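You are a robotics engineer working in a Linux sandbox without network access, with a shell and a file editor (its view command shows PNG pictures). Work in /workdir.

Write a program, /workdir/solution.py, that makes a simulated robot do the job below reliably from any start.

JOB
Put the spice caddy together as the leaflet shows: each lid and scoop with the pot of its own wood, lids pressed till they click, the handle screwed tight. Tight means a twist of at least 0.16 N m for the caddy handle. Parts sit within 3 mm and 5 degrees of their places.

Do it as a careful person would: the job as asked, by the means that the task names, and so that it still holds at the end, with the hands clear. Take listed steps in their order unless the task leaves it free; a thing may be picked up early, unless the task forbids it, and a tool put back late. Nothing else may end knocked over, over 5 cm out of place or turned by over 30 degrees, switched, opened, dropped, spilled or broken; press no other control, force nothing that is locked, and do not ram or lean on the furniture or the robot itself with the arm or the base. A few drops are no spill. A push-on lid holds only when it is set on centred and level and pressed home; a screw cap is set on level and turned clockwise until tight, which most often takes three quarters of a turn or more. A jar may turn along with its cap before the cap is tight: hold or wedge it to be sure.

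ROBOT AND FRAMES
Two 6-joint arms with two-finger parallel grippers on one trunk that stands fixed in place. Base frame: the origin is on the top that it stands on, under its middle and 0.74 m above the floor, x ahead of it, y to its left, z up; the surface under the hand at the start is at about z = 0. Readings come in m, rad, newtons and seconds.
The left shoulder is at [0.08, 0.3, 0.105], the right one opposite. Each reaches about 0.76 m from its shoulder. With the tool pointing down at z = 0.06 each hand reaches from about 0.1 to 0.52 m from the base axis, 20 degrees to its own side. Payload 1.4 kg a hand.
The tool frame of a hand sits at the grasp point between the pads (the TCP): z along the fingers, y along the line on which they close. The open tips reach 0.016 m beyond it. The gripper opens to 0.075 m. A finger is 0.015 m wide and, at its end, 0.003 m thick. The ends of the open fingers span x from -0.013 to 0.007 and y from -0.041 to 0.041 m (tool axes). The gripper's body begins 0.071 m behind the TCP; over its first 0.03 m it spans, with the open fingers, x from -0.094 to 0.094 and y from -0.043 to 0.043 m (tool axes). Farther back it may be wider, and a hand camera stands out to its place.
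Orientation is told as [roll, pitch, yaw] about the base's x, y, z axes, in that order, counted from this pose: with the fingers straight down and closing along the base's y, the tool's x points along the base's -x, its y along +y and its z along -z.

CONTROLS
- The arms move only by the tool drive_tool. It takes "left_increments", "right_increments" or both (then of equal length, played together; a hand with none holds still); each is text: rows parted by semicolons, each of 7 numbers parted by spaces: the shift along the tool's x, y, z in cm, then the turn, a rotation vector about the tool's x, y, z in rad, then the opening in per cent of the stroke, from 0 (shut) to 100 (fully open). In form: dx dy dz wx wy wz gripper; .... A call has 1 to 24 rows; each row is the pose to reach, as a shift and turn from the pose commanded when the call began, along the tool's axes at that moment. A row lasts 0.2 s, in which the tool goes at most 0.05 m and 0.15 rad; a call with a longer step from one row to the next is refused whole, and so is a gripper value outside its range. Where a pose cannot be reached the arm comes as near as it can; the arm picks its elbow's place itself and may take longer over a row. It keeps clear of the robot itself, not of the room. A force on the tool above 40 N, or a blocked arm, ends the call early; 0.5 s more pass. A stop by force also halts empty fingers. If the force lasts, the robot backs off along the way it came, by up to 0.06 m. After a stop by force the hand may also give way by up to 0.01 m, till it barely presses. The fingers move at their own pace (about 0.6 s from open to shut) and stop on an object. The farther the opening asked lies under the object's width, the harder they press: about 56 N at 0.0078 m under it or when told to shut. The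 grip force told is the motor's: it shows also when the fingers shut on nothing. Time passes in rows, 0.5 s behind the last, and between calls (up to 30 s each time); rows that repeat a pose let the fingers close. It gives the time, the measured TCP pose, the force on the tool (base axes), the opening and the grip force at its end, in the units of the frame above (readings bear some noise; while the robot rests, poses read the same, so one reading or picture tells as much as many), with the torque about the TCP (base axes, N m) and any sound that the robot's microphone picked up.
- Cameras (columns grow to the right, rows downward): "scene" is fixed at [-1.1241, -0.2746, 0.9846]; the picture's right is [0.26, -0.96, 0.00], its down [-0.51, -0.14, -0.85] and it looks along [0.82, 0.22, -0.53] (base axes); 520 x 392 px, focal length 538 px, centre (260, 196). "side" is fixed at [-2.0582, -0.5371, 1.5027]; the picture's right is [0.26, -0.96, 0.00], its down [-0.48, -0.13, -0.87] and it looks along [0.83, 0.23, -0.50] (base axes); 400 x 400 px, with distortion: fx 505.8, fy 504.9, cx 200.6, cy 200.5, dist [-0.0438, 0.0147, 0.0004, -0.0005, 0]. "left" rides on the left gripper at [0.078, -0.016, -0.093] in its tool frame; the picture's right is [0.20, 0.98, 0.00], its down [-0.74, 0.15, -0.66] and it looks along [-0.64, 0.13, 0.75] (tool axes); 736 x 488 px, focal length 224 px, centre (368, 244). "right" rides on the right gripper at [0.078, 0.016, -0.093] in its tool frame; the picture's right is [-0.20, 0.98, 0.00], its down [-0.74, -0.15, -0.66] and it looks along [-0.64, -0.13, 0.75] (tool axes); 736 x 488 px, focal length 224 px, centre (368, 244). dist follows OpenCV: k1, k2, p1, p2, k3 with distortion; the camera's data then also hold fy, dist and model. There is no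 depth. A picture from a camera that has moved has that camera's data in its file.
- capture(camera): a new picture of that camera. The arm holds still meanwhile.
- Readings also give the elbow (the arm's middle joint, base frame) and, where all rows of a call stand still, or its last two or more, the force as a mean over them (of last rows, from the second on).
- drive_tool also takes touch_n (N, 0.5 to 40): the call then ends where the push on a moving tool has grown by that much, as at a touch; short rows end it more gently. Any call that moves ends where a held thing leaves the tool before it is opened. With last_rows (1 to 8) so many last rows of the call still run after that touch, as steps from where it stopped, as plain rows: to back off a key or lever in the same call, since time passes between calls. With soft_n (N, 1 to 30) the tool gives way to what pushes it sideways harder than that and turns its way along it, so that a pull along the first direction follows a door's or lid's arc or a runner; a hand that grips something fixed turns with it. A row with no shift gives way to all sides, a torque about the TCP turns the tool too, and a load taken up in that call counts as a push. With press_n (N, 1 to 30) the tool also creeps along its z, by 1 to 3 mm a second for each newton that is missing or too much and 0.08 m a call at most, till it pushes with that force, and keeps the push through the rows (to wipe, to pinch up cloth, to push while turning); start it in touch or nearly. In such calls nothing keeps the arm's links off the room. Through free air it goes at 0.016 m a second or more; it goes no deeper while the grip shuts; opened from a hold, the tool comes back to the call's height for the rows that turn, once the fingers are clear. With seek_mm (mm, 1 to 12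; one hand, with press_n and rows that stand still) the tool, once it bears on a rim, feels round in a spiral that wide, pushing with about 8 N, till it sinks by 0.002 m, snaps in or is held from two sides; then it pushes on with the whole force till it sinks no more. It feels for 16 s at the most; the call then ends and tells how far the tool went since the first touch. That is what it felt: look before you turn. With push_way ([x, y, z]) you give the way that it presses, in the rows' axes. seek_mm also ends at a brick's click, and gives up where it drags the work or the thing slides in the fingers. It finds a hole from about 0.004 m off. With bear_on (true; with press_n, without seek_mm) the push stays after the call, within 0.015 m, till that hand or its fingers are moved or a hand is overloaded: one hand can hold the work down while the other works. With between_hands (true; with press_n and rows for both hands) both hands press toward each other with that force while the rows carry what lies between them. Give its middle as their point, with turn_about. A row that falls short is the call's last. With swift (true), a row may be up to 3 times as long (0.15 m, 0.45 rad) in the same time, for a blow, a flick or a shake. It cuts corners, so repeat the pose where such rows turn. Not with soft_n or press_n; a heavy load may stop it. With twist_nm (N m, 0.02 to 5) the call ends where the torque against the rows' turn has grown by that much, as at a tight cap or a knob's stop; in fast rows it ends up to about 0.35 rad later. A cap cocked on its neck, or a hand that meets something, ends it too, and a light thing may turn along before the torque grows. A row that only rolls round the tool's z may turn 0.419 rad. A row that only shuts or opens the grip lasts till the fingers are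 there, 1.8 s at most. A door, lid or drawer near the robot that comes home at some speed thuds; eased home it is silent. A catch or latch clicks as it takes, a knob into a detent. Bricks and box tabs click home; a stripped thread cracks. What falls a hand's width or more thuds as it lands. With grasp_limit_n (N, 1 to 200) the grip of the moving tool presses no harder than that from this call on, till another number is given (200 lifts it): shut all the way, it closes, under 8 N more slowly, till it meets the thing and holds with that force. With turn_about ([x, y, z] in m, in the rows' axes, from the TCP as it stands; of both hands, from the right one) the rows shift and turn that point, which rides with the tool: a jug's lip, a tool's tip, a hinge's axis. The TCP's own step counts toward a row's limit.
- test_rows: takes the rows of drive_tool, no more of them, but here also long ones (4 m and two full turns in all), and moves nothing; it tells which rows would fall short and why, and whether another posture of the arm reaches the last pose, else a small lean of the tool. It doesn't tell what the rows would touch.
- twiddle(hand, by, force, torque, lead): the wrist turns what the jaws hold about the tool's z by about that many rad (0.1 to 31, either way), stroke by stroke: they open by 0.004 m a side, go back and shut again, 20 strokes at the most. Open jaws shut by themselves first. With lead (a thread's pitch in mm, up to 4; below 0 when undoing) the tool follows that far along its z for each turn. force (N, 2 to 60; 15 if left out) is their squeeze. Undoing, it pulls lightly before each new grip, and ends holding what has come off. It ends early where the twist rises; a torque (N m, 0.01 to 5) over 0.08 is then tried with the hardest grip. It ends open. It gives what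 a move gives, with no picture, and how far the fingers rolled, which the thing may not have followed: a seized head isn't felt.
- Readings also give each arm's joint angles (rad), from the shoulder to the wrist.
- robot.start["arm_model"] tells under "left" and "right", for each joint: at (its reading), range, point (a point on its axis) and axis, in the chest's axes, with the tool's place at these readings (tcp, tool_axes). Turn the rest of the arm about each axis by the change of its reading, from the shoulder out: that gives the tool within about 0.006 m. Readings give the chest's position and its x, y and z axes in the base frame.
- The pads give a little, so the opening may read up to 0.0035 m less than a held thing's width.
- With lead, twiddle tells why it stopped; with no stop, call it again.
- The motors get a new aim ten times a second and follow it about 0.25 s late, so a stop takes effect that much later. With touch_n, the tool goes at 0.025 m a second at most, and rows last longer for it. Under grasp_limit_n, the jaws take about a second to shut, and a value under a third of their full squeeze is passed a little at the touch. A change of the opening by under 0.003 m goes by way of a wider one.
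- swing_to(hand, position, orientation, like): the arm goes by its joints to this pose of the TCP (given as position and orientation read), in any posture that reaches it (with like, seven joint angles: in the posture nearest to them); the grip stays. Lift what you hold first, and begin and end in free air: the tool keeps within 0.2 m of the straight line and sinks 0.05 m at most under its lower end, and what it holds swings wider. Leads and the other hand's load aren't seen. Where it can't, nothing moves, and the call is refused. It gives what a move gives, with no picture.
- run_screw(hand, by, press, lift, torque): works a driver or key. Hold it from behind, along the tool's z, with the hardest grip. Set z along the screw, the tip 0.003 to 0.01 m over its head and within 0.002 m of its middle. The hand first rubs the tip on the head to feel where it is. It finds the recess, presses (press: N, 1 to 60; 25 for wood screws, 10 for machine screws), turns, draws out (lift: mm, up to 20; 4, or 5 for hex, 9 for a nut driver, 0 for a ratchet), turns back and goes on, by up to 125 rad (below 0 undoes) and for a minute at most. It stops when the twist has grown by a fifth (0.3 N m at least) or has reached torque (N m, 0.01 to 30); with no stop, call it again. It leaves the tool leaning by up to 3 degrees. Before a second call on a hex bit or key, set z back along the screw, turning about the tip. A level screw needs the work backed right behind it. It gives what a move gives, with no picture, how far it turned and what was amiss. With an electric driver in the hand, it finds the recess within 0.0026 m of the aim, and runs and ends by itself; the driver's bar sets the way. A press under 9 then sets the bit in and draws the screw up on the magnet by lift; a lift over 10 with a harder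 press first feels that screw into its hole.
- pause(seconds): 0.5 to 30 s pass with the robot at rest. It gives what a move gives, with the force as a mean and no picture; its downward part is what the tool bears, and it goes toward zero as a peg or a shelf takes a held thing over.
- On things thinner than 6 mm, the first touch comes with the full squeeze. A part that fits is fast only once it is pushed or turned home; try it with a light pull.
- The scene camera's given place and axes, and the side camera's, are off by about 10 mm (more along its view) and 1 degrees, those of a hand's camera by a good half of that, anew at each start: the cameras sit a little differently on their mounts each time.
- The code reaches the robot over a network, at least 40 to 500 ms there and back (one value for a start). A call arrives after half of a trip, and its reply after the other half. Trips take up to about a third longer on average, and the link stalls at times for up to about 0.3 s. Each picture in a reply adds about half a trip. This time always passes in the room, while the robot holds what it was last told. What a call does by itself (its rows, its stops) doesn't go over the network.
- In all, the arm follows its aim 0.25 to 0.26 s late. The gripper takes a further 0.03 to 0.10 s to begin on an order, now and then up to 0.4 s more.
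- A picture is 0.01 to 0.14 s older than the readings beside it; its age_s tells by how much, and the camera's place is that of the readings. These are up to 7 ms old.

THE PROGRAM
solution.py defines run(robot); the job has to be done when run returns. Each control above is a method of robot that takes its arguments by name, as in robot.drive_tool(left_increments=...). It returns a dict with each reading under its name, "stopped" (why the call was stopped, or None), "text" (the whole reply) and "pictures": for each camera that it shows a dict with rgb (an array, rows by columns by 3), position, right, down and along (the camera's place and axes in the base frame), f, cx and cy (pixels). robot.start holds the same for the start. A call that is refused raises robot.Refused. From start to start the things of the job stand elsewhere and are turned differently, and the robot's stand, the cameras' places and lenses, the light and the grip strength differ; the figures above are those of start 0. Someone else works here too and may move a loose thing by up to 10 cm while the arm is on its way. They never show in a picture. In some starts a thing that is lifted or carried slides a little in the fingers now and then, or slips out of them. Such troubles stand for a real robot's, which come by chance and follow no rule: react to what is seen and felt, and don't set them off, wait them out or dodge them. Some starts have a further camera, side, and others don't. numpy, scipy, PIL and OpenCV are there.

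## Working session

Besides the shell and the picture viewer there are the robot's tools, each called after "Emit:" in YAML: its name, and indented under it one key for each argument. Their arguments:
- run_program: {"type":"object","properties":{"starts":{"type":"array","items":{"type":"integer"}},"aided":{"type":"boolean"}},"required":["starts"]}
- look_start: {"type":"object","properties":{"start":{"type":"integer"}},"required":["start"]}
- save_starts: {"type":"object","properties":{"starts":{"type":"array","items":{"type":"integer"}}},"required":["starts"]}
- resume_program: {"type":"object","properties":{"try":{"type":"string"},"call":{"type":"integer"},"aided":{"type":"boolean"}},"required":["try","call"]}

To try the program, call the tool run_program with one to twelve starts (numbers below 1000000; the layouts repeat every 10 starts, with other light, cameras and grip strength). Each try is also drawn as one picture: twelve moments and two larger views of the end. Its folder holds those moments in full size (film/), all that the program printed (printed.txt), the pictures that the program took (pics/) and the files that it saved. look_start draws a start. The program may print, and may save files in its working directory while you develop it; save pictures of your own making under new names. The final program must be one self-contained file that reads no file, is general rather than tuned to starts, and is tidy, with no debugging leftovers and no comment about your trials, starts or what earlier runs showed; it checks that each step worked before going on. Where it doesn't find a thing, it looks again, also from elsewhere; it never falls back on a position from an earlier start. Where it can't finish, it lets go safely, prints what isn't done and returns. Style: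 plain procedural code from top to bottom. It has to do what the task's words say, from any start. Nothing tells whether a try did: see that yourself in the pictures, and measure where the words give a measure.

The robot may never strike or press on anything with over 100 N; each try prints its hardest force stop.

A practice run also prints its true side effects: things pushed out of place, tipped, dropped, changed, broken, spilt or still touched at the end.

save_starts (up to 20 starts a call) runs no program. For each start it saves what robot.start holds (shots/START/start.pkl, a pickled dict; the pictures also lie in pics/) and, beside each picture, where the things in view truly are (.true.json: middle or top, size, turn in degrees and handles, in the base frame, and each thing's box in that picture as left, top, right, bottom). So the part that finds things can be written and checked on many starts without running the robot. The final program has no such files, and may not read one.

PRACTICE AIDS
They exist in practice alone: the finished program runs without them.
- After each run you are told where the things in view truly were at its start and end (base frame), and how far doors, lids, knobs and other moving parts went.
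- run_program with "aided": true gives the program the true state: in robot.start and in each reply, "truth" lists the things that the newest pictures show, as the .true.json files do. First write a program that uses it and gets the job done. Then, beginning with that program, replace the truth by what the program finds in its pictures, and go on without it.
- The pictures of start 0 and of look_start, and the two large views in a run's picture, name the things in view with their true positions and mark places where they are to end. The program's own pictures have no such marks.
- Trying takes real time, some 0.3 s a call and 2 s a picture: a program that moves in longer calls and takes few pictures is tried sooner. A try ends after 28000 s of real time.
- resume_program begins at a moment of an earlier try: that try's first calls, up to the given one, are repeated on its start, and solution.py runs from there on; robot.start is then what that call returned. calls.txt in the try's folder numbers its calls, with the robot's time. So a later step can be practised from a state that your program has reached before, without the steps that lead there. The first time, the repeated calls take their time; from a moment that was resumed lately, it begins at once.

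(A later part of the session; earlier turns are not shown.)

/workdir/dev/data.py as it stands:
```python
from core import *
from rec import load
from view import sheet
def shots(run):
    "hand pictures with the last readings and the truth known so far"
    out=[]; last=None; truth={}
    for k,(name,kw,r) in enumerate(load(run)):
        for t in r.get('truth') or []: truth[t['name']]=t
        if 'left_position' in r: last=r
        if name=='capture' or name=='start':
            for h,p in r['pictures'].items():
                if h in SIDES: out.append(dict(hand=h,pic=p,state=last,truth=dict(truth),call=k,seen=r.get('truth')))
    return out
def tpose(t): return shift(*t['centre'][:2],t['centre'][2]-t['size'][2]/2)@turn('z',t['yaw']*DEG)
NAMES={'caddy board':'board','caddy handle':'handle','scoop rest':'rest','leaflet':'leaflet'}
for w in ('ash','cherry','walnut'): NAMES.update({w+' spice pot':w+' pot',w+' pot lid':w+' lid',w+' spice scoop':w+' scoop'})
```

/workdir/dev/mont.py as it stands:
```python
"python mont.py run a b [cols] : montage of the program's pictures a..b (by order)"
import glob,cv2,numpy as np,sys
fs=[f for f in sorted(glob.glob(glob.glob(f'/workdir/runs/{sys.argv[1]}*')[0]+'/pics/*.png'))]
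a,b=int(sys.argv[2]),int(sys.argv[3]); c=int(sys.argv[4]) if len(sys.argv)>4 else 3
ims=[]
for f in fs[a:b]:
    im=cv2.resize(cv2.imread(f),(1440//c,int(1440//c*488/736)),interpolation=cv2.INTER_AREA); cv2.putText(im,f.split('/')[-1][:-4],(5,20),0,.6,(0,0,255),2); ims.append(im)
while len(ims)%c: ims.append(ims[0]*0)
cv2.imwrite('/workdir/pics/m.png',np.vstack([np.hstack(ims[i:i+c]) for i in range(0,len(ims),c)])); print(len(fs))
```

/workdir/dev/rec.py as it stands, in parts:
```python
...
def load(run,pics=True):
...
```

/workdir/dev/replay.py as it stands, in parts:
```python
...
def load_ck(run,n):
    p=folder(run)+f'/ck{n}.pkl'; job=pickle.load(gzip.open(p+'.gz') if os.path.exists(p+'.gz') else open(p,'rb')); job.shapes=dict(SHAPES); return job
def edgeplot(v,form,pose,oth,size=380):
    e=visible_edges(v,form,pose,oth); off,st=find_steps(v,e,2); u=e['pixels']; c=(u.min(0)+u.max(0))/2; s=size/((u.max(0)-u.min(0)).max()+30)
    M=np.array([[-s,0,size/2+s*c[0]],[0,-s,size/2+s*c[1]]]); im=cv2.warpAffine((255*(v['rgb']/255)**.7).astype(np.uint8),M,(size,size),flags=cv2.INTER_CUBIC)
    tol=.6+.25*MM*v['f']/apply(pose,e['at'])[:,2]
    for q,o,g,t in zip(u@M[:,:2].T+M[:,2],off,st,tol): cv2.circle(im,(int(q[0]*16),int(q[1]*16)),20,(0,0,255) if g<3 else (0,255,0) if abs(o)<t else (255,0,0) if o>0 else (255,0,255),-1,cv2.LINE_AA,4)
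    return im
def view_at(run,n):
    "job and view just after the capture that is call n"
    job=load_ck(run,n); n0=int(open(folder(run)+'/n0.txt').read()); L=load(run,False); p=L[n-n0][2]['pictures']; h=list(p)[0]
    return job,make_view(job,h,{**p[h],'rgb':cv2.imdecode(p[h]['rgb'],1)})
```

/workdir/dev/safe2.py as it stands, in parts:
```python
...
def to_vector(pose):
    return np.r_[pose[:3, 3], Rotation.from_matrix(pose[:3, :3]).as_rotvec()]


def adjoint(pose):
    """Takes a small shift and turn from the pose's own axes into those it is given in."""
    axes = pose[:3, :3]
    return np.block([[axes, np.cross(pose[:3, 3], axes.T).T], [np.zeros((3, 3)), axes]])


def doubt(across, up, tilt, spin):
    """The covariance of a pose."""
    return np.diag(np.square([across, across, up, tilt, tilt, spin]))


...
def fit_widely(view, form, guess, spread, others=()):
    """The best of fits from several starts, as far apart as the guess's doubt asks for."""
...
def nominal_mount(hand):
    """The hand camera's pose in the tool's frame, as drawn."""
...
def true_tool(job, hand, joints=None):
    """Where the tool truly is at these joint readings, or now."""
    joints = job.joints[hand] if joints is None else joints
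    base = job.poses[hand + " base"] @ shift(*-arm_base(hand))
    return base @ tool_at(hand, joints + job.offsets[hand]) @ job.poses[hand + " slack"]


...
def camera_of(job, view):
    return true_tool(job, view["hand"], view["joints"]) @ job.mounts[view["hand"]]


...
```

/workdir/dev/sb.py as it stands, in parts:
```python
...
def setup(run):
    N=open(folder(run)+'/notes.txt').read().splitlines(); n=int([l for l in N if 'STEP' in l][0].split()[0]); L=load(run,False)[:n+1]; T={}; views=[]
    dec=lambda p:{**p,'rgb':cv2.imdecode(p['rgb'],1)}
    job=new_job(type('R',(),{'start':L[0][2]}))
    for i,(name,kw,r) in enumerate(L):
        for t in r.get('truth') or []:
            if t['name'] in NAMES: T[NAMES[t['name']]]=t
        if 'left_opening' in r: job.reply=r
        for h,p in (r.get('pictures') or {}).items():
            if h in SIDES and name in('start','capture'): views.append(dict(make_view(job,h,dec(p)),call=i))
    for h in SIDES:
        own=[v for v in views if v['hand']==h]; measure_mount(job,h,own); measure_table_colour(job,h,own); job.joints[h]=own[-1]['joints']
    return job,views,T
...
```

Emit:
run_program:
  starts: [102,106,107,103,101]
  aided: true

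```text
start 102: the program ran to its end; ended at 920 s after 519 calls; force stops 0; side effects: none; picture: runs/028_start102/film.png
truly, at the start (base frame, m): caddy board middle [0.253, 0.122, 0.017], turned 153.0 degrees; ash spice pot middle [0.352, 0.512, 0.025], turned -99.0 degrees; ash spice scoop middle [0.185, -0.263, 0.007], turned 20.0 degrees; cherry spice pot middle [0.316, 0.341, 0.025], turned 3.0 degrees; cherry spice scoop middle [0.175, -0.204, 0.007], turned -178.0 degrees; walnut spice pot middle [0.452, 0.354, 0.025], turned -175.0 degrees; walnut spice scoop middle [0.492, -0.306, 0.007], turned -71.0 degrees; ash pot lid middle [0.348, -0.342, 0.016], turned 21.0 degrees; cherry pot lid middle [0.454, -0.044, 0.016], turned -133.0 degrees; walnut pot lid middle [0.447, -0.171, 0.016], turned 19.0 degrees; caddy handle middle [0.262, 0.48, 0.056], turned 7.0 degrees; scoop rest middle [0.293, -0.158, 0.007], turned -115.0 degrees; leaflet middle [0.611, 0.113, 0.133], turned -89.0 degrees; oiled scoop middle [0.341, -0.643, 0.024], turned 0.0 degrees; oiled spoon middle [0.158, -0.631, 0.02], turned 0.0 degrees
truly, at the end (base frame, m): caddy board middle [0.255, 0.123, 0.017], turned 152.0 degrees; ash spice pot middle [0.304, 0.043, 0.036], turned -172.0 degrees; ash spice scoop middle [0.352, 0.137, 0.024], turned 153.0 degrees; cherry spice pot middle [0.234, 0.081, 0.036], turned -101.0 degrees; cherry spice scoop middle [0.282, 0.172, 0.024], turned 152.0 degrees; walnut spice pot middle [0.163, 0.119, 0.036], turned 126.0 degrees; walnut spice scoop middle [0.211, 0.211, 0.024], turned 152.0 degrees; ash pot lid middle [0.304, 0.043, 0.071], turned 108.0 degrees; cherry pot lid middle [0.234, 0.081, 0.071],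 turned -103.0 degrees; walnut pot lid middle [0.163, 0.119, 0.071], turned 79.0 degrees; caddy handle middle [0.259, 0.129, 0.076], turned -61.0 degrees; scoop rest middle [0.293, -0.158, 0.007], turned -115.0 degrees; oiled spoon middle [0.158, -0.631, 0.02], turned 0.0 degrees; oiled scoop middle [0.341, -0.643, 0.024], turned 0.0 degrees; oiled spoon middle [0.158, -0.7, 0.02], turned 0.0 degrees; oiled spoon rest middle [0.162, -0.735, 0.007], turned -90.0 degrees
Trying again: the ash lid is not where it was.
Trying again: the cherry lid did not go into its place.
Trying again: the walnut lid did not go into its place.
Trying again: the walnut lid did not go into its place.
The caddy is put together.

start 106: the program ran to its end; ended at 1465 s after 599 calls; force stops 0; side effects: none; picture: runs/028_start106/film.png
truly, at the start (base frame, m): caddy board middle [0.266, 0.211, 0.017], turned -21.0 degrees; ash spice pot middle [0.307, 0.491, 0.025], turned 151.0 degrees; ash spice scoop middle [0.12, -0.046, 0.007], turned -8.0 degrees; cherry spice pot middle [0.398, 0.544, 0.025], turned -101.0 degrees; cherry spice scoop middle [0.142, -0.127, 0.007], turned -164.0 degrees; walnut spice pot middle [0.277, 0.393, 0.025], turned -106.0 degrees; walnut spice scoop middle [0.195, 0.023, 0.007], turned 48.0 degrees; ash pot lid middle [0.335, -0.315, 0.016], turned -18.0 degrees; cherry pot lid middle [0.358, -0.152, 0.016], turned -47.0 degrees; walnut pot lid middle [0.475, -0.152, 0.016], turned 1.0 degrees; caddy handle middle [0.164, 0.492, 0.056], turned -53.0 degrees; leaflet middle [0.531, 0.139, 0.133], turned -89.0 degrees; scoop rest middle [0.226, -0.11, 0.007], turned -85.0 degrees; oiled scoop middle [0.291, -0.593, 0.024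], turned 0.0 degrees; oiled spoon middle [0.108, -0.581, 0.02], turned 0.0 degrees; oiled scoop rest middle [0.286, -0.685, 0.007], turned -90.0 degrees
truly, at the end (base frame, m): caddy board middle [0.266, 0.211, 0.017], turned -21.0 degrees; ash spice pot middle [0.307, 0.491, 0.025], turned 151.0 degrees; ash spice scoop middle [0.12, -0.046, 0.007], turned -8.0 degrees; cherry spice pot middle [0.398, 0.544, 0.025], turned -101.0 degrees; cherry spice scoop middle [0.142, -0.127, 0.007], turned -164.0 degrees; walnut spice pot middle [0.277, 0.393, 0.025], turned -106.0 degrees; walnut spice scoop middle [0.195, 0.023, 0.007], turned 48.0 degrees; ash pot lid middle [0.335, -0.315, 0.016], turned -18.0 degrees; cherry pot lid middle [0.358, -0.152, 0.016], turned -47.0 degrees; walnut pot lid middle [0.475, -0.152, 0.016], turned 1.0 degrees; caddy handle middle [0.081, 0.627, 0.015], turned 35.0 degrees; oiled scoop middle [0.291, -0.593, 0.024], turned 0.0 degrees; scoop rest middle [0.226, -0.11, 0.007], turned -85.0 degrees; oiled spoon middle [0.108, -0.581, 0.02], turned 0.0 degrees; oiled spoon middle [0.108, -0.65, 0.02], turned 0.0 degrees; oiled scoop middle [0.291, -0.684, 0.024], turned 0.0 degrees
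Trying again: the handle is not where it was.
Trying again: the fingers did not close on the handle as they should.
Trying again: the handle is not where it was.
Trying again: the handle is not to be found.
Trying again: the handle is not to be found.
Trying again: the handle is not to be found.
Trying again: the handle is not to be found.
Trying again: the handle is not to be found.
Trying again: the right arm did not get where it was sent.
Trying again: the handle is not to be found.
Trying again: the handle is not to be found.
Giving up: too much has gone wrong with the handle.
Not done: handle, ash pot, cherry pot, walnut pot, ash lid, cherry lid, walnut lid, ash scoop, cherry scoop, walnut scoop.

start 107: the program ran to its end; ended at 756 s after 468 calls; force stops 0; side effects: none; picture: runs/028_start107/film.png
truly, at the start (base frame, m): caddy board middle [0.332, 0.231, 0.017], turned -93.0 degrees; ash spice pot middle [0.352, 0.689, 0.025], turned 32.0 degrees; ash spice scoop middle [0.493, -0.194, 0.007], turned -43.0 degrees; cherry spice pot middle [0.454, 0.43, 0.025], turned 52.0 degrees; cherry spice scoop middle [0.186, 0.035, 0.007], turned -180.0 degrees; walnut spice pot middle [0.261, 0.423, 0.025], turned -1.0 degrees; walnut spice scoop middle [0.197, -0.181, 0.007], turned -165.0 degrees; ash pot lid middle [0.572, -0.058, 0.016], turned -165.0 degrees; cherry pot lid middle [0.189, 0.098, 0.016], turned 176.0 degrees; walnut pot lid middle [0.378, 0.027, 0.016], turned -66.0 degrees; caddy handle middle [0.162, 0.234, 0.056], turned 94.0 degrees; leaflet middle [0.607, 0.248, 0.133], turned -91.0 degrees; oiled scoop middle [0.341, -0.543, 0.024], turned 0.0 degrees; scoop rest middle [0.266, -0.08, 0.007], turned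 -90.0 degrees; oiled spoon middle [0.158, -0.531, 0.02], turned 0.0 degrees; oiled scoop middle [0.341, -0.634, 0.024], turned 0.0 degrees
truly, at the end (base frame, m): caddy board middle [0.331, 0.231, 0.017], turned -93.0 degrees; ash spice pot middle [0.381, 0.308, 0.036], turned -9.0 degrees; ash spice scoop middle [0.277, 0.312, 0.024], turned -92.0 degrees; cherry spice pot middle [0.378, 0.228, 0.036], turned 170.0 degrees; cherry spice scoop middle [0.274, 0.234, 0.024], turned -92.0 degrees; walnut spice pot middle [0.374, 0.149, 0.036], turned -19.0 degrees; walnut spice scoop middle [0.27, 0.153, 0.024], turned -92.0 degrees; ash pot lid middle [0.381, 0.308, 0.071], turned -45.0 degrees; cherry pot lid middle [0.378, 0.228, 0.071], turned -94.0 degrees; walnut pot lid middle [0.374, 0.149, 0.071], turned -51.0 degrees; caddy handle middle [0.324, 0.231, 0.076], turned 77.0 degrees; oiled spoon middle [0.158, -0.531, 0.02], turned 0.0 degrees; oiled scoop middle [0.341, -0.543, 0.024], turned 0.0 degrees; oiled spoon middle [0.158, -0.6, 0.02], turned 0.0 degrees; oiled spoon rest middle [0.162, -0.635, 0.007], turned -90.0 degrees; oiled scoop middle [0.341, -0.634, 0.024], turned 0.0 degrees
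Trying again: the ash pot is not where it was.
The caddy is put together.

start 103: the program ran to its end; ended at 962 s after 522 calls; force stops 0; side effects: none; picture: runs/028_start103/film.png
truly, at the start (base frame, m): caddy board middle [0.458, 0.194, 0.017], turned -68.0 degrees; ash spice pot middle [0.677, 0.343, 0.025], turned -96.0 degrees; ash spice scoop middle [0.222, -0.102, 0.007], turned 117.0 degrees; cherry spice pot middle [0.728, 0.218, 0.025], turned 29.0 degrees; cherry spice scoop middle [0.344, -0.03, 0.007], turned -28.0 degrees; walnut spice pot middle [0.473, 0.446, 0.025], turned 28.0 degrees; walnut spice scoop middle [0.248, 0.136, 0.007], turned -7.0 degrees; ash pot lid middle [-0.001, -0.125, 0.016], turned -52.0 degrees; cherry pot lid middle [0.098, 0.091, 0.016], turned -71.0 degrees; walnut pot lid middle [0.256, -0.188, 0.016], turned 132.0 degrees; caddy handle middle [0.591, 0.485, 0.056], turned -29.0 degrees; scoop rest middle [0.131, -0.032, 0.007], turned -135.0 degrees; leaflet middle [0.596, -0.038, 0.133], turned -135.0 degrees
truly, at the end (base frame, m): caddy board middle [0.461, 0.192, 0.017], turned -69.0 degrees; ash spice pot middle [0.475, 0.284, 0.036], turned -104.0 degrees; ash spice scoop middle [0.378, 0.245, 0.024], turned -70.0 degrees; cherry spice pot middle [0.504, 0.209, 0.036], turned 50.0 degrees; cherry spice scoop middle [0.407, 0.172, 0.024], turned -69.0 degrees; walnut spice pot middle [0.533, 0.135, 0.036], turned 5.0 degrees; walnut spice scoop middle [0.436, 0.098, 0.024], turned -67.0 degrees; ash pot lid middle [0.475, 0.284, 0.071], turned 113.0 degrees; cherry pot lid middle [0.504, 0.209, 0.071], turned 30.0 degrees; walnut pot lid middle [0.533, 0.135, 0.071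], turned -170.0 degrees; caddy handle middle [0.454, 0.19, 0.076], turned -69.0 degrees; scoop rest middle [0.131, -0.032, 0.007], turned -135.0 degrees; oiled scoop middle [-0.143, -0.413, 0.024], turned -45.0 degrees
Trying again: the ash pot did not go into its place.
Trying again: the ash pot did not go into its place.
Trying again: the ash pot did not go into its place.
The caddy is put together.

start 101: the program ran to its end; ended at 880 s after 495 calls; force stops 0; side effects: none; picture: runs/028_start101/film.png
truly, at the start (base frame, m): caddy board middle [0.357, 0.199, 0.017], turned -91.0 degrees; ash spice pot middle [0.333, 0.426, 0.025], turned 156.0 degrees; ash spice scoop middle [0.17, -0.025, 0.007], turned -119.0 degrees; cherry spice pot middle [0.16, 0.487, 0.025], turned -161.0 degrees; cherry spice scoop middle [0.285, -0.256, 0.007], turned 140.0 degrees; walnut spice pot middle [0.215, 0.631, 0.025], turned 115.0 degrees; walnut spice scoop middle [0.223, 0.132, 0.007], turned 122.0 degrees; ash pot lid middle [0.564, -0.063, 0.016], turned -101.0 degrees; cherry pot lid middle [0.384, 0.013, 0.016], turned 116.0 degrees; walnut pot lid middle [0.488, -0.27, 0.016], turned -142.0 degrees; caddy handle middle [0.385, 0.544, 0.056], turned -165.0 degrees; leaflet middle [0.571, 0.304, 0.133], turned -92.0 degrees; oiled scoop middle [0.341, -0.543, 0.024], turned 0.0 degrees; scoop rest middle [0.266, -0.08, 0.007], turned -90.0 degrees; oiled spoon middle [0.158, -0.531, 0.02], turned 0.0 degrees; oiled scoop middle [0.341, -0.634, 0.024], turned 0.0 degrees
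truly, at the end (base frame, m): caddy board middle [0.359, 0.201, 0.017], turned -91.0 degrees; ash spice pot middle [0.408, 0.28, 0.036], turned 124.0 degrees; ash spice scoop middle [0.303, 0.281, 0.024], turned -92.0 degrees; cherry spice pot middle [0.405, 0.2, 0.036], turned -177.0 degrees; cherry spice scoop middle [0.302, 0.203, 0.024], turned -91.0 degrees; walnut spice pot middle [0.403, 0.12, 0.036], turned 23.0 degrees; walnut spice scoop middle [0.3, 0.122, 0.024], turned -91.0 degrees; ash pot lid middle [0.408, 0.28, 0.071], turned -87.0 degrees; cherry pot lid middle [0.405, 0.2, 0.071], turned -169.0 degrees; walnut pot lid middle [0.403, 0.12, 0.071], turned -99.0 degrees; caddy handle middle [0.351, 0.201, 0.076], turned 139.0 degrees; oiled spoon middle [0.158, -0.531, 0.02], turned 0.0 degrees; oiled scoop middle [0.341, -0.543, 0.024], turned 0.0 degrees; oiled spoon middle [0.158, -0.6, 0.02], turned 0.0 degrees; oiled spoon rest middle [0.162, -0.635, 0.007], turned -90.0 degrees; scoop rest middle [0.266, -0.08, 0.007], turned -90.0 degrees
Trying again: the walnut lid cannot be put down as it is held.
Trying again: the walnut lid cannot be put down as it is held.
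Trying again: the cherry scoop is not where it was.
The caddy is put together.
```

```bash
cd /workdir; awk '$1<=80' runs/028_start106/notes.txt | grep -v drive | cut -c1-130 | head -170
```

```text
4 travel left 2 [-70. -17.  77.  85.  90.   0.]
6 travel left 2 [-15. -17.  77.  85.  90.   0.]
8 travel left 2 [ 45. -17.  77.  85.  90.   0.]
10 travel left 2 [ 85. -17. 102.  85.  90.   0.]
12 travel left 2 [ 10. -17. 102.  85.  90.   0.]
14 travel left 2 [-65. -17. 102.  85.  90.   0.]
16 travel right 2 [  0. -17.  77.  85.  90.   0.]
18 travel right 2 [ 55. -17.  77.  85.  90.   0.]
20 travel right 2 [ 95. -17. 102.  85.  90.   0.]
22 travel right 2 [ 20. -17. 102.  85.  90.   0.]
24    see board 0.95 120 1.7 [ 3.3 -5.2  3.5  0.4 -0.2 -0.1]
24    see board 0.98 97 2.1 [ 1.3  7.9 -4.2  0.4 -0.2  0.2]
24    see board 0.97 277 2.0 [ 3.5  1.2  2.8 -0.1  0.2 -0.3]
24    see board 0.95 349 1.5 [ 1.5 -1.4  1.7 -0.1 -0.2  0.3]
24    see board 0.32 99 3.5 [22.1 50.5 17.4  3.8  2.4 -3. ]
24    see board 0.88 95 3.2 [-2.2 15.5 37.9  5.1  2.5 -4.7]
24    see board 0.88 305 1.8 [ 7.3  1.6  1.8  0.4  0.1 -0.3]
24 found handle 0.86 0.22
24 blob [27.8 39.4] 0.23 walnut scoop 0.19
24 found cherry lid 0.97 0.25
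24 found ash pot 0.98 0.28
24 found walnut lid 1.0 0.28
24 blob [ 20.3 -19.4] 0.28 walnut scoop 0.7
24 blob [15.8 49. ] 0.29 walnut scoop 0.35
24 found cherry scoop 0.88 0.29
24 found walnut pot 0.81 0.3
24 blob [ 20.3 -19.4] 0.31 walnut scoop 0.54
24 blob [ 30.3 -31.3] 0.32 ash lid 0.62
24 blob [ 9.8 -5.5] 0.32 ash scoop 0.74
24 found cherry pot 0.98 0.33
24 blob [12.2 -6. ] 0.33 ash scoop 0.69
24 blob [18.5  3.8] 0.33 walnut scoop 0.8
24 blob [ 24.6 -19.9] 0.34 walnut scoop 0.55
24 blob [16.4 48.4] 0.34 ash scoop 0.16
24 found walnut scoop 0.82 0.34
24 blob [ 8.6 -4.7] 0.34 ash scoop 0.18
24 blob [ 8.3 -3.1] 0.35 ash scoop 0.48
24 blob [11.6 -3.7] 0.36 ash scoop 0.48
24 found ash lid 0.82 0.36
24 blob [19.2 -7.7] 0.37 ash scoop 0.18
24 blob [19.1 -2.9] 0.37 ash scoop 0.29
24 blob [49.7 -3.6] 0.37 None 0.0
24 blob [20.9 -1. ] 0.38 None 0.0
24 blob [22.4 -5.7] 0.38 ash scoop 0.1
24 blob [18.9 -2.5] 0.39 ash scoop 0.23
24 blob [22.5 -1.7] 0.39 None 0.0
24 blob [18.8 -1.7] 0.4 None 0.0
24 blob [19.1 -9.9] 0.45 None 0.0
24 blob [-11.5  60.8] 0.45 None 0.0
24 blob [-11.6  64.4] 0.47 ash scoop 0.11
24 blob [49.1 75. ] 0.54 ash scoop 0.25
24 blob [ 64.7 -21.6] 0.63 ash scoop 0.43
24 blob [ 64.6 -26.1] 0.63 ash scoop 0.35
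24 blob [64.9 48.6] 0.63 None 0.0
24 blob [65.  50.6] 0.64 ash scoop 0.29
24 blob [ 64.7 -31.4] 0.64 ash scoop 0.26
24 blob [65.1 53.3] 0.64 ash scoop 0.26
24 blob [65.1 -8.6] 0.65 ash scoop 0.39
24 blob [64.5 42.1] 0.66 ash scoop 0.22
24 blob [ 14.  -40.6] 0.69 ash scoop 0.36
24 blob [65.4 65.3] 0.69 ash scoop 0.36
24 blob [ 45.2 -41.2] 0.78 None 0.0
24 blob [15.2 51. ] 0.79 None 0.0
24 blob [66.1 70.6] 1.13 None 0.0
24 blob [ 20.4 -19.2] 0.29 None 0.0
24 blob [15.7 49.1] 0.29 None 0.0
24 blob [ 20.2 -19.4] 0.31 None 0.0
24 found ash scoop 0.74 0.32
24    see cherry pot 0.98 133 0.8 [ 0.1 -0.1  1.9 -0.2 -0.3  0. ]
24    see board 0.95 119 1.7 [-3.5  0.1 -1.3  0.2 -0.1  0.1]
24    see ash pot 1.0 66 0.8 [ 1.6  0.1  0.2 -0.1 -0.  -0. ]
24    see walnut pot 1.0 48 1.8 [-2.2  3.5  0.   0.  -0.1  0. ]
24    see leaflet 1.0 31 0.8 [-1.4  1.5  0.3  0.1  0.   0.2]
24    see handle 1.0 62 0.8 [ 0.3 -0.6  1.7 -0.4  0.  -0. ]
24    see cherry lid 0.96 59 0.7 [ 0.8  0.7  1.   0.3 -0.3 -0. ]
24    see walnut lid 1.0 45 0.2 [ 0.  -0.1 -0.2  0.   0.1 -0. ]
24    see leaflet 1.0 27 3.9 [-10.6  -1.3   2.2   0.2  -0.4  -0.1]
24    see ash lid 0.0 0 0 [-0.  0.  0. -0.  0.  0.]
24    see cherry pot 0.94 82 1.5 [ 1.9 -3.7 -1.6 -0.1 -0.  -0.2]
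24    see ash pot 0.96 97 0.9 [ 1.   0.3  1.   0.3 -0.2 -0.1]
24    see cherry pot 0.92 67 0.7 [ 0.5  0.1 -0.7 -0.   0.  -0.1]
24    see leaflet 1.0 47 2.3 [ 1.2 -0.7  3.4  0.2  0.2  0.1]
24    see rest 0.97 137 1.7 [-0.3 -2.7 -3.   0.  -0.2 -0.1]
24    see board 0.98 97 1.4 [-0.   1.   0.4 -0.  -0.2  0.2]
24    see leaflet 0.98 98 1.9 [ 0.2  0.2  1.7  0.1 -0.1  0.1]
24    see cherry scoop 0.75 55 0.8 [ 2.  -0.1 -0.3 -0.   0.  -0.2]
24    see handle 0.22 7 0.1 [ 0.  -0.   0.1 -0.   0.  -0. ]
24    see cherry lid 0.46 14 1.7 [ 1.9  0.7 -0.4  0.   0.1  0.2]
24    see walnut lid 0.66 14 1.9 [ 1.6  2.2 -1.3  0.1  0.1  0.2]
24    see board 0.98 277 1.9 [ 1.6 -0.1  2.7 -0.   0.1 -0.1]
24    see rest 0.98 85 1.0 [-0.5 -0.5  0.2  0.  -0.   0. ]
24    see walnut scoop 0.74 47 0.5 [ 0.2  0.4 -0.1  0.  -0.   0.2]
24    see ash scoop 0.59 32 1.0 [-2.1 -2.5 -0.   0.   0.   0.3]
24    see leaflet 1.0 47 1.4 [ 0.1 -0.1  1.  -0.  -0.   0. ]
24    see cherry scoop 0.76 34 0.7 [ 0.2  0.4  0.3 -0.  -0.  -0. ]
24    see board 0.95 349 1.6 [ 0.4  0.2  1.6 -0.2 -0.   0.3]
24    see walnut scoop 0.86 113 1.0 [ 0.1  0.3 -0.6  0.1 -0.1  0. ]
24    see ash pot 0.98 114 0.7 [ 0.2 -0.2 -0.5 -0.1  0.  -0. ]
24    see walnut pot 1.0 99 0.7 [ 0.2 -0.  -0.1  0.  -0.  -0. ]
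24    see rest 0.89 88 0.9 [-0.2  0.  -0.4  0.1 -0.  -0.1]
24    see cherry pot 0.86 65 1.1 [ 0.1  0.1 -0.6 -0.1  0.1 -0. ]
24    see leaflet 1.0 51 1.2 [-0.1  0.2  0.6  0.2 -0.   0. ]
24    see cherry lid 0.86 42 2.7 [ 2.3  2.1 -0.9  0.1  0.1  0.2]
24    see walnut lid 0.93 30 1.1 [ 0.6  0.5 -0.4  0.   0.   0. ]
24    see walnut pot 0.97 120 1.1 [ 1.  -1.1 -0.4  0.1 -0.  -0. ]
24    see ash pot 0.99 98 0.7 [-0.1  0.   0.5  0.1 -0.1 -0. ]
24    see cherry pot 0.84 58 0.9 [ 0.1  0.  -0.6 -0.1  0.2 -0. ]
24    see leaflet 1.0 69 1.7 [-2.3  4.5  1.8  0.1  0.2 -0.1]
24    see handle 0.25 13 0.4 [ 0.6  0.   0.   0.  -0.   0.1]
24    see cherry lid 0.93 47 0.6 [ 0.1 -0.4 -0.2  0.  -0.  -0. ]
24    see ash lid 0.85 28 1.3 [-2.2 -4.2 -0.   0.   0.  -0. ]
24    see walnut lid 0.86 28 0.3 [ 0.1  0.2 -0.2  0.   0.   0. ]
24    see board 0.9 297 2.2 [ 2.7 -3.1 -0.7 -0.1 -0.3 -0. ]
24    see leaflet 0.89 88 3.3 [-2.6  0.3  1.   0.3 -0.   0.2]
24    see rest 1.0 82 1.5 [ 0.9  0.9 -0.1  0.  -0.  -0.1]
24    see walnut scoop 0.87 62 0.7 [-0.   0.2  0.2 -0.   0.  -0.1]
24    see cherry lid 0.88 41 1.2 [ 0.3  0.5  0.1 -0.   0.   0. ]
24    see walnut lid 0.94 35 0.7 [ 0.1  0.3 -0.2  0.   0.   0. ]
24    see walnut pot 0.85 30 0.3 [ 0.1  0.   0.1 -0.   0.  -0. ]
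24    see ash pot 0.74 21 0.3 [ 0.1  0.  -0.1 -0.   0.  -0. ]
24    see rest 1.0 178 1.9 [-0.  -2.3  1.3  0.2  0.1  0.1]
24    see board 0.88 96 1.3 [ 1.1  0.  -0.2  0.1 -0.2 -0.1]
24    see cherry scoop 0.82 70 1.0 [ 0.  -0.7  0.6  0.  -0.   0.1]
24    see cherry lid 0.8 57 1.4 [-0.2  0.7  0.  -0.  -0.1  0. ]
24    see ash scoop 0.75 48 0.7 [-1.3 -1.7 -0.1 -0.  -0.  -0.1]
24    see leaflet 0.7 33 2.4 [-0.7 -0.3  1.8  0.3  0.2  0.1]
24    see board 0.88 308 2.5 [ 3.9 -0.2  2.   0.1  0.4 -0.4]
24    see rest 0.98 176 1.7 [ 1.1  0.4 -0.4  0.2 -0.1 -0.1]
24    see ash scoop 0.93 115 0.5 [-0.3  0.   0.1 -0.  -0.   0. ]
24    see cherry scoop 0.97 119 0.5 [ 0.1  0.2  0.2  0.  -0.  -0. ]
24    see walnut scoop 0.94 72 0.8 [ 0.   0.2  0.2 -0.  -0.   0. ]
24    see cherry pot 0.86 55 0.4 [-0.2  0.   0.2 -0.   0.   0. ]
24    see walnut pot 0.86 40 0.6 [-0.1  0.   0.2 -0.   0.   0. ]
24    see leaflet 0.91 32 2.2 [-0.3 -0.2  1.1  0.2  0.   0.1]
24    see cherry lid 0.71 23 0.6 [ 0.1  0.1  0.2 -0.  -0.   0. ]
24    see walnut lid 1.0 29 0.5 [ 0.   0.2  0.  -0.  -0.   0. ]
24    see ash lid 0.73 22 0.9 [ 0.4  0.4 -0.1  0.   0.   0. ]
24    see handle 0.13 3 0.4 [ 0.1  0.2  0.   0.  -0.   0. ]
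24 STEP handle
24 plan handle right 8 direct 3.7 3.7 0.2 0.7
24 travel left 2 [-50. -17. 102.  85.  90.   0.]
25 travel right 2 [ -2. -34. 129.  43.  89.   3.]
27    see handle 0.21 18 1.0 [ 1.7  1.1  1.1 -0.  -0.1  0. ]
27    see handle 0.2 21 0.7 [-6.1  4.1  0.3 -0.   0.  -0. ]
27 SETBACK the handle is not where it was
27 STEP handle
27 STEP handle
27 travel right 2 [ -2. -15. 101.  79.  90.   4.]
29    see rest 0.94 60 0.8 [-0.2  0.1  1.   0.2 -0.   0.1]
29    see cherry lid 0.91 42 0.8 [-0.  -0.2  1.1 -0.1 -0.1  0. ]
29    see ash lid 0.74 33 1.1 [ 0.5  0.5 -1.5  0.2 -0.   0.1]
29    see walnut lid 0.96 35 0.3 [ 0.1 -0.1  0.1 -0.  -0.  -0. ]
29 blob [ 21.1 -21.3] 0.27 None 0.0
29 travel right 2 [  2.  -7.  95.  77. 107.  63.]
31    see ash lid 0.83 50 2.1 [ 1.4 -3.5 -2.8 -0.1 -0.1  0.1]
31 travel right 2 [-19. -14. 101.  83.  82. -50.]
33    see rest 0.99 166 1.4 [ 2.3 -0.4  0.8  0.5 -0.3 -0.1]
33    see cherry scoop 0.73 84 1.3 [ 0.1  0.6 -0.6  0.1  0.3  0. ]
33    see ash lid 0.82 33 1.0 [ 0.2  0.4  0.6 -0.1 -0.1  0.1]
33 blob [ 19.4 -10.1] 0.4 None 0.0
33 blob [31.8 72.6] 1.17 None 0.0
33 travel right 2 [-20. -17. 102.  85.  90.   0.]
34 travel left 2 [-84. -17.  77.  85.  90.   0.]
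36 travel left 2 [-29. -17.  77.  85.  90.   0.]
38 travel left 2 [ 31. -17.  77.  85.  90.   0.]
40 travel left 2 [ 71. -17. 102.  85.  90.   0.]
42 travel left 2 [ -4. -17. 102.  85.  90.   0.]
44 travel left 2 [-79. -17. 102.  85.  90.   0.]
46 travel right 2 [ 14. -17.  77.  85.  90.   0.]
48 travel right 2 [ 69. -17.  77.  85.  90.   0.]
```

```bash
cd /workdir; awk '$1>=54 && $1<=76' runs/028_start106/notes.txt | grep -E "handle|drive|grasp|gripped|travel|SETBACK" | cut -c1-200 | head -70
```

```text
54 found handle 1.0 0.28
54    see handle 0.99 118 1.0 [ 0.2  0.3 -0.8 -0.1 -0.1 -0. ]
54    see handle 1.0 76 1.3 [ 0.6 -0.  -0.7  0.1 -0.   0.1]
54    see handle 1.0 60 1.2 [ 0.5  0.   0.5  0.   0.  -0. ]
54 plan handle left 6 direct 1.1 1.1 0.3 0.7
54 travel right 2 [-20. -17. 102.  85.  90.   0.]
55 drive r 11  miss [-0.2 -1.4  0.8] F [0.7, 1.3, -1.2] 0.0751  
55 travel left 2 [-62. -25. 116.  69.  91.  -0.]
56 drive l 5  miss [-2.   2.7 -0.1] F [0.7, 0.8, 2.2] 0.0522  
57    see handle 1.0 99 1.6 [-0.4 -2.1 -1.4 -0.1  0.1  0. ]
58 drive l 10  miss [-0.5 -2.4 -1.2] F [-0.2, 1.7, 1.4] 0.0522  
59 drive l 8  miss [ 0.3  0.5 -0.1] F [-0.6, 0.4, 1.2] 0.0522  
60    see handle 1.0 111 0.8 [-0.7 -0.7 -0.4 -0.1  0.1  0. ]
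61 drive l 7  miss [ 0.1 -0.6 -1.5] F [-0.1, 1.0, 0.4] 0.0522  
62 drive l 6  miss [-0.1 -0.3  0.5] F [-0.5, 0.7, 1.8] 0.0522  
62 at grasp [ 0.1 -0.2 -0.7 -0.4 -0.2  0.1]
63 drive l 1  miss [-0.4  0.8 -0.4] F [-1.4, -0.8, 1.2] 0.0  
63 gripped handle 0.0 0.032 38.8
64 drive l 2  miss [-0.2  0.1  0.1] F [-0.6, -0.7, 0.5] 0.0  
65 drive l 1  miss [-0.1  0.1 -0. ] F [-0.8, -1.2, -0.1] 0.0517  
65 SETBACK the fingers did not close on the handle as they should
65 STEP handle
66 drive l 5  miss [ 0.2  0.1 -0.5] F [-1.3, -1.0, -2.4] 0.0517  
67 drive l 6  miss [ 0.6  0.1 -0. ] F [-0.9, -1.0, -1.3] 0.0517  
67 STEP handle
67 plan handle left 5 direct 2.4 2.4 0.8 0.7
67 travel left 2 [-61. -15. 108.  76.  91.  -0.]
68 drive l 4  miss [-0.5 -0.3  0.7] F [-1.0, -2.0, -2.0] 0.0517  
69    see handle 0.06 5 0.5 [ 0.9  0.2  0.1 -0.   0.  -0. ]
69    see handle 0.13 11 0.6 [-5.8  2.  -0.   0.  -0.   0. ]
69 SETBACK the handle is not where it was
69 STEP handle
70 drive l 4  miss [-0.5 -0.7  0.1] F [-0.3, -0.9, -2.5] 0.0517  
70 STEP handle
70 travel left 2 [-60. -24. 105.  78.  92.   4.]
71 drive l 4  miss [-0.4  0.7 -0.5] F [0.0, 0.0, -1.0] 0.0747  
72 travel left 2 [-79. -18. 111.  79.  83. -50.]
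73 drive l 8  miss [1.1 0.  1.7] F [1.1, 0.0, 1.0] 0.0747  
74 travel left 2 [-44. -16. 110.  80. 100.  59.]
75 drive l 14  miss [-1.1 -1.5 -0.3] F [-0.6, 0.9, 0.9] 0.0747  
76 travel left 2 [-50. -17. 102.  85.  90.   0.]
```

```bash
cd /workdir/dev; export OMP_NUM_THREADS=1 OPENBLAS_NUM_THREADS=1; python - <<'E'
from replay import *
L=load('028_start106',False)
for i in range(54,70):
    n,kw,r=L[i]
    t=[(t['centre'],t['tilt']) for t in r.get('truth') or [] if t['name']=='caddy handle']
    print(i,n,r.get('time_s'),t,r.get('left_position'),r.get('left_orientation'),r.get('left_opening'),r.get('heard'))
job,v=view_at('028_start106',60)
print(job.poses['handle'],job.offsets['left']/DEG, true_tool(job,'left'))
cv2.imwrite('../pics/m.png',np.hstack([v['rgb'][...,::-1],cv2.resize(edgeplot(v,SHAPES['handle'],inv(camera_of(job,v))@job.poses['handle'],[],488),(488,488))[...,::-1]]))
E
ls ../runs/028_start106/film
```

```text
54 capture None [([0.164, 0.492, 0.056], 0)] None None None None
55 drive_tool 141.3 [([0.164, 0.492, 0.056], 0)] [0.096, 0.4763, 0.1925] [0.0, -0.178, 1.372] 0.0748 None
56 drive_tool 143.2 [([0.164, 0.492, 0.056], 0)] [0.1498, 0.4773, 0.1614] [0.009, -0.351, 1.086] 0.0522 None
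57 capture None [([0.164, 0.492, 0.056], 0)] None None None None
58 drive_tool 147.0 [([0.164, 0.492, 0.056], 0)] [0.1524, 0.4734, 0.1444] [0.012, -0.363, 1.059] 0.0522 None
59 drive_tool 149.5 [([0.164, 0.492, 0.056], 0)] [0.1545, 0.4789, 0.1336] [0.021, -0.359, 1.058] 0.0522 None
60 capture None [([0.164, 0.492, 0.056], 0)] None None None None
61 drive_tool 152.6 [([0.164, 0.492, 0.056], 0)] [0.1549, 0.4792, 0.1221] [0.019, -0.358, 1.066] 0.0522 None
62 drive_tool 154.7 [([0.164, 0.492, 0.056], 0)] [0.1555, 0.4812, 0.1162] [0.021, -0.365, 1.061] 0.0522 None
63 drive_tool 156.2 [([0.133, 0.594, 0.015], 88)] [0.1551, 0.482, 0.1158] [0.026, -0.366, 1.061] 0.0 None
64 drive_tool 157.4 [([0.081, 0.627, 0.015], 88)] [0.1549, 0.4821, 0.1159] [0.024, -0.367, 1.061] 0.0 None
65 drive_tool 158.9 [([0.081, 0.627, 0.015], 88)] [0.1548, 0.4822, 0.1159] [0.026, -0.366, 1.061] 0.0517 None
66 drive_tool 160.8 [([0.081, 0.627, 0.015], 88)] [0.1549, 0.4815, 0.1368] [0.026, -0.366, 1.061] 0.0517 None
67 drive_tool 162.8 [([0.081, 0.627, 0.015], 88)] [0.1553, 0.4804, 0.1658] [0.026, -0.368, 1.061] 0.0517 None
68 drive_tool 164.8 [([0.081, 0.627, 0.015], 88)] [0.1534, 0.477, 0.1636] [0.017, -0.192, 1.068] 0.0517 None
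69 capture None [([0.081, 0.627, 0.015], 88)] None None None None
[[ 1.     -0.      0.0001  0.1537]
 [ 0.      1.      0.0007  0.4936]
 [-0.0001 -0.0007  1.     -0.0004]
 [ 0.      0.      0.      1.    ]] [ 0.166   1.7792  0.8032 -1.8371 -0.2658 -1.3911] [[-0.4745 -0.8647  0.1647  0.1503]
 [-0.8124  0.5022  0.2964  0.4878]
 [-0.339   0.0068 -0.9408  0.1199]
 [ 0.      0.      0.      1.    ]]
00_0s.png
01_42s.png
02_111s.png
03_169s.png
04_240s.png
05_349s.png
06_488s.png
07_685s.png
08_941s.png
09_1100s.png
10_1289s.png
11_1465s.png[ WARN:0@2.697] global loadsave.cpp:1063 imwrite_ Unsupported depth image for selected encoder is fallbacked to CV_8U.
```

View /workdir/pics/m.png

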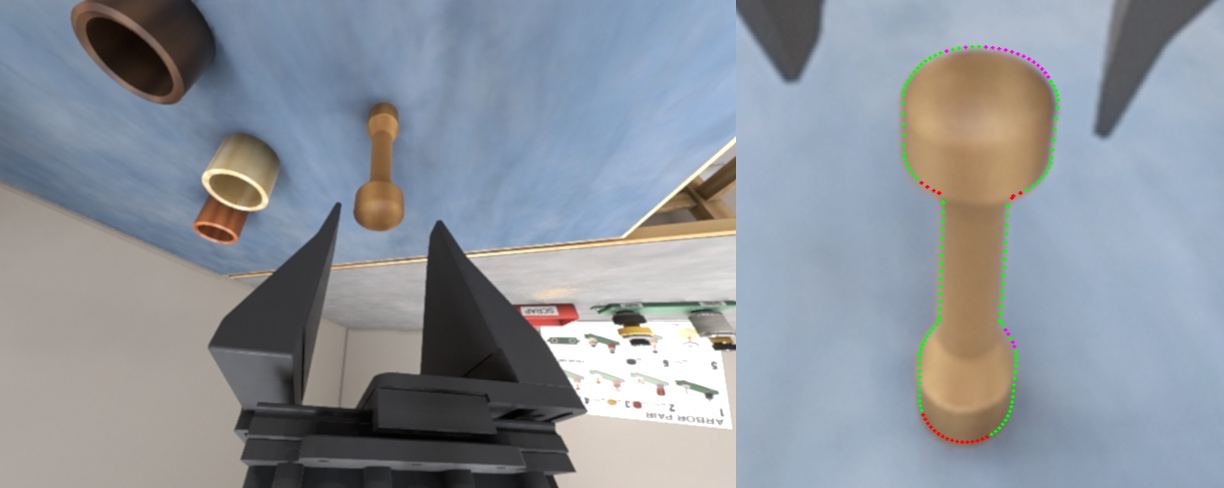

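```bash
cd /workdir/dev; export OMP_NUM_THREADS=1 OPENBLAS_NUM_THREADS=1; python - <<'E'
from sb import *
job,v=view_at('028_start106',60)
for h in SIDES: print(h,to_vector(job.mounts[h]@inv(nominal_mount(h)))/[MM,MM,MM,DEG,DEG,DEG], (job.mounts[h]-nominal_mount(h))[:3,3]/MM)
a=edgeplot(v,v['fingers'],inv(job.mounts['left']),[],600)
job2,views,T=setup('028_start106')
for hand in ['left']:
    guess = inv(nominal_mount(hand))
    spread = adjoint(inv(guess)) @ doubt(4 * MM, 7 * MM, 0.35 * DEG, 0.35 * DEG) @ adjoint(inv(guess)).T
    for w in [x for x in views if x['hand']==hand]+[v]:
        s=fit_widely(w, w["fingers"], guess, spread); print(round(s['support'],2),round(s['count']),(inv(s['pose'])-nominal_mount(hand))[:3,3]/MM,to_vector(inv(guess)@s['pose'])[3:]/DEG)
w=views[3]
b=edgeplot(w,w['fingers'],inv(job.mounts['left']),[],600)
cv2.imwrite('../pics/m.png',np.hstack([a,b])[...,::-1])
for d in sorted(glob.glob('/workdir/runs/02[48]_*')):
    n=[l for l in open(d+'/notes.txt') if 'STEP' in l][0].split()[0]; j=load_ck(os.path.basename(d),int(n))
    print(d[-8:],[((j.mounts[h]-nominal_mount(h))[:3,3]/MM).round(1) for h in SIDES],[(j.offsets[h]/DEG).round(1) for h in SIDES])
E
```

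```text
left [-0.3436 -6.8261 -8.5224  0.0247 -0.0978  0.2283] [-0.1203 -6.4767 -8.3969]
right [-3.6458  4.594  -2.2819 -0.3434  0.3584  0.1372] [-4.2728  4.214  -2.8588]
0.63 55 [ 0.7847 -6.2417 -9.6229] [ 0.0432  0.0978 -0.2758]
0.55 49 [ 0.5636 -6.3801 -9.1819] [-0.0436  0.1566 -0.2169]
0.53 46 [-0.5157 -6.5041 -7.4087] [-0.0797  0.0961 -0.1869]
0.62 57 [-5.2974 -7.3279 -0.1331] [-0.1439  0.0186 -0.1957]
0.49 41 [  5.9448  -5.7722 -17.6821] [ 0.0578  0.1572 -0.1491]
0.57 50 [ 0.1014 -6.384  -8.587 ] [-0.0148  0.0959 -0.2502]
0.58 52 [-0.0818 -6.4767 -8.3678] [-0.0247  0.1194 -0.2283]
0.54 47 [ 1.0125 -8.1916 -9.2775] [-0.0857  0.1167 -0.2689]
_start70 [array([1.2, 6.9, 4.9]), array([ 6.1, -3.9, -2. ])] [array([-0.3,  0.5, -0. ,  1.8, -0.8,  0.7]), array([-0.2,  0.2, -0.2, -0.8, -0.8, -0.3])]
_start71 [array([-5. ,  0.7,  4.7]), array([-4.2,  8.2,  5.1])] [array([-0.4,  0.4, -0.2,  1.7, -1.2, -1.8]), array([-0. ,  0.1, -0.2, -0.3, -0.2,  1.6])]
_start72 [array([ 4.2,  5.3, -8.4]), array([-8.4, -1.7,  2.4])] [array([ 0.8,  0.6, -0.2, -0.9, -0.7, -1.3]), array([-1.2,  0.6, -0.2,  4.5,  0.4,  2.4])]
_start73 [array([ 7.4,  5.2, -4.2]), array([0.5, 0.6, 2.5])] [array([-0.1,  0.4, -0.3, -1.6, -1.7, -3.8]), array([-0.6,  0. , -0.5,  3.6, -0.4,  3.1])]
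_start74 [array([-3.2,  7.8,  3.1]), array([ 0.8, -1.2,  1.5])] [array([-0.3,  0.1, -0.4,  0.7, -2.5, -4. ]), array([-0.1,  0.6, -0. ,  0.8,  1.2, -0.9])]
_start75 [array([-9.1,  3.3, 22.2]), array([-5.9, -1. ,  8.5])] [array([ 0.2,  0.5,  0.2, -0.9,  0.9, -1.3]), array([-0.2,  0.2,  0.4,  1. , -0.5, -3.5])]
_start76 [array([-3.2,  4.7,  3.8]), array([ 4.3,  1.6, -1.8])] [array([ 0.1,  0.3, -0.3,  0.6,  0.3, -1.3]), array([-0.4,  0.3, -0. ,  5. , -0.8, -6. ])]
_start77 [array([0.6, 5. , 4.5]), array([ 6.8,  0.3, -3.5])] [array([ 0.1, -0.2, -0.4, -0. , -0.9, -0.9]), array([ 0.1,  0.1, -0.2, -0.9,  2. , -2. ])]
_start78 [array([ 9.2, -3.8, -2.9]), array([ 5.2,  2.5, -0.4])] [array([ 0.1,  0.6, -0.2, -0.3,  0.2, -0.7]), array([-0.1,  0.2,  0.1,  0.4,  0.3, -1. ])]
_start79 [array([-0.2, -4.8,  0.3]), array([-4.6,  3.7,  5.5])] [array([-0.4,  0.4,  0. ,  1.4, -1.5, -1.3]), array([-0.4,  0.4,  0. ,  2.6, -1. , -2.7])]
start101 [array([11.7, -2.1, -5.1]), array([ 1.4, -6.4,  1.4])] [array([-0.2,  0.3, -0.3,  1.5, -1.1, -2. ]), array([-0. ,  0.1, -0.3, -0.3,  0.1,  2. ])]
start102 [array([-2.2, -1.2,  0.9]), array([ 8.5, -0.8, -9.5])] [array([ 0.3,  0.6, -0.4, -0.8, -0.4, -0.6]), array([-0.4,  0.7, -0.1,  4.6,  0.2,  2.9])]
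start103 [array([ 8.4, -3.1,  0.3]), array([-6.9, -7.7, 11.5])] [array([ 0. ,  0.3, -0.3, -1.7, -1.6, -3.8]), array([-0.3,  0.2, -0.5,  3.7, -0.4,  2.7])]
start106 [array([-0.1, -6.5, -8.4]), array([-4.3,  4.2, -2.9])] [array([ 0.3,  1.8,  0.8, -1.8, -0.2, -1.4]), array([-0.3,  0.4, -0. ,  5.1, -0.6, -5. ])]
start107 [array([-7.2, -6. , 10. ]), array([  0.7,   2.7, -11.6])] [array([ 0.2,  0.1, -0.3, -0.2, -0.9, -0.3]), array([-0.1, -0.1, -0.2, -1.2,  1.7, -2.7])]
```

View /workdir/pics/m.png

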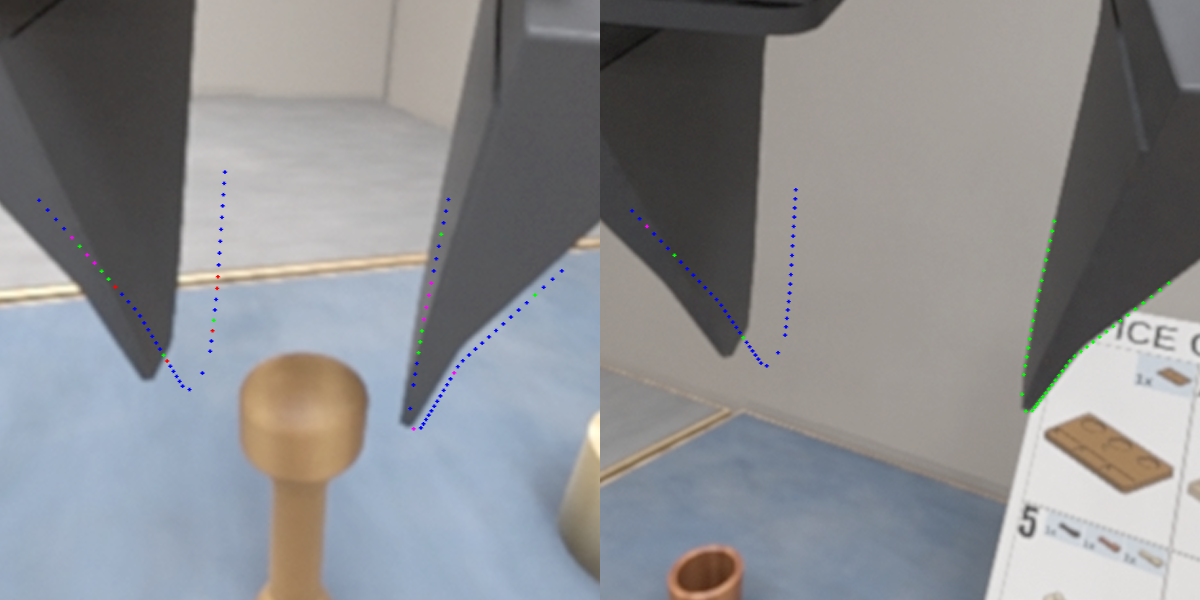

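```bash
cd /workdir; python dev/mont.py 027_start102 0 1; n=$(ls runs/027_start102/pics/*.png | wc -l); python dev/mont.py 027_start102 $((n-16)) $n 4; tail -60 runs/027_start102/calls.txt | tr '\n' ';'
```

```text
129
129
531 939.3 s drive_tool;532 939.5 s capture;533 943.2 s drive_tool;534 943.4 s capture;535 947.3 s drive_tool;536 952.5 s drive_tool;537 952.7 s capture;538 958.6 s drive_tool;539 961.1 s drive_tool;540 961.3 s capture;541 964.3 s drive_tool;542 964.5 s capture;543 967.5 s drive_tool;544 967.7 s capture;545 970.4 s drive_tool;546 970.6 s capture;547 974.0 s drive_tool;548 974.2 s capture;549 977.7 s drive_tool;550 977.9 s capture;551 980.5 s drive_tool;552 980.7 s capture;553 983.8 s drive_tool;554 984.0 s capture;555 987.0 s drive_tool;556 987.2 s capture;557 990.7 s drive_tool;558 990.9 s capture;559 1016.1 s drive_tool;560 1019.2 s drive_tool;561 1019.4 s capture;562 1021.6 s drive_tool;563 1024.8 s drive_tool;564 1025.0 s capture;565 1028.6 s drive_tool;566 1028.8 s capture;567 1033.1 s drive_tool;568 1033.3 s capture;569 1036.8 s drive_tool;570 1038.7 s drive_tool;571 1038.9 s capture;572 1042.0 s drive_tool;573 1042.2 s capture;574 1045.2 s drive_tool;575 1045.4 s capture;576 1048.0 s drive_tool;577 1048.2 s capture;578 1051.7 s drive_tool;579 1051.8 s capture;580 1055.3 s drive_tool;581 1055.5 s capture;582 1057.6 s drive_tool;583 1057.8 s capture;584 1060.8 s drive_tool;585 1061.0 s capture;586 1063.6 s drive_tool;587 1063.8 s capture;588 1067.2 s drive_tool;589 1067.5 s capture;590 1088.2 s drive_tool;
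```

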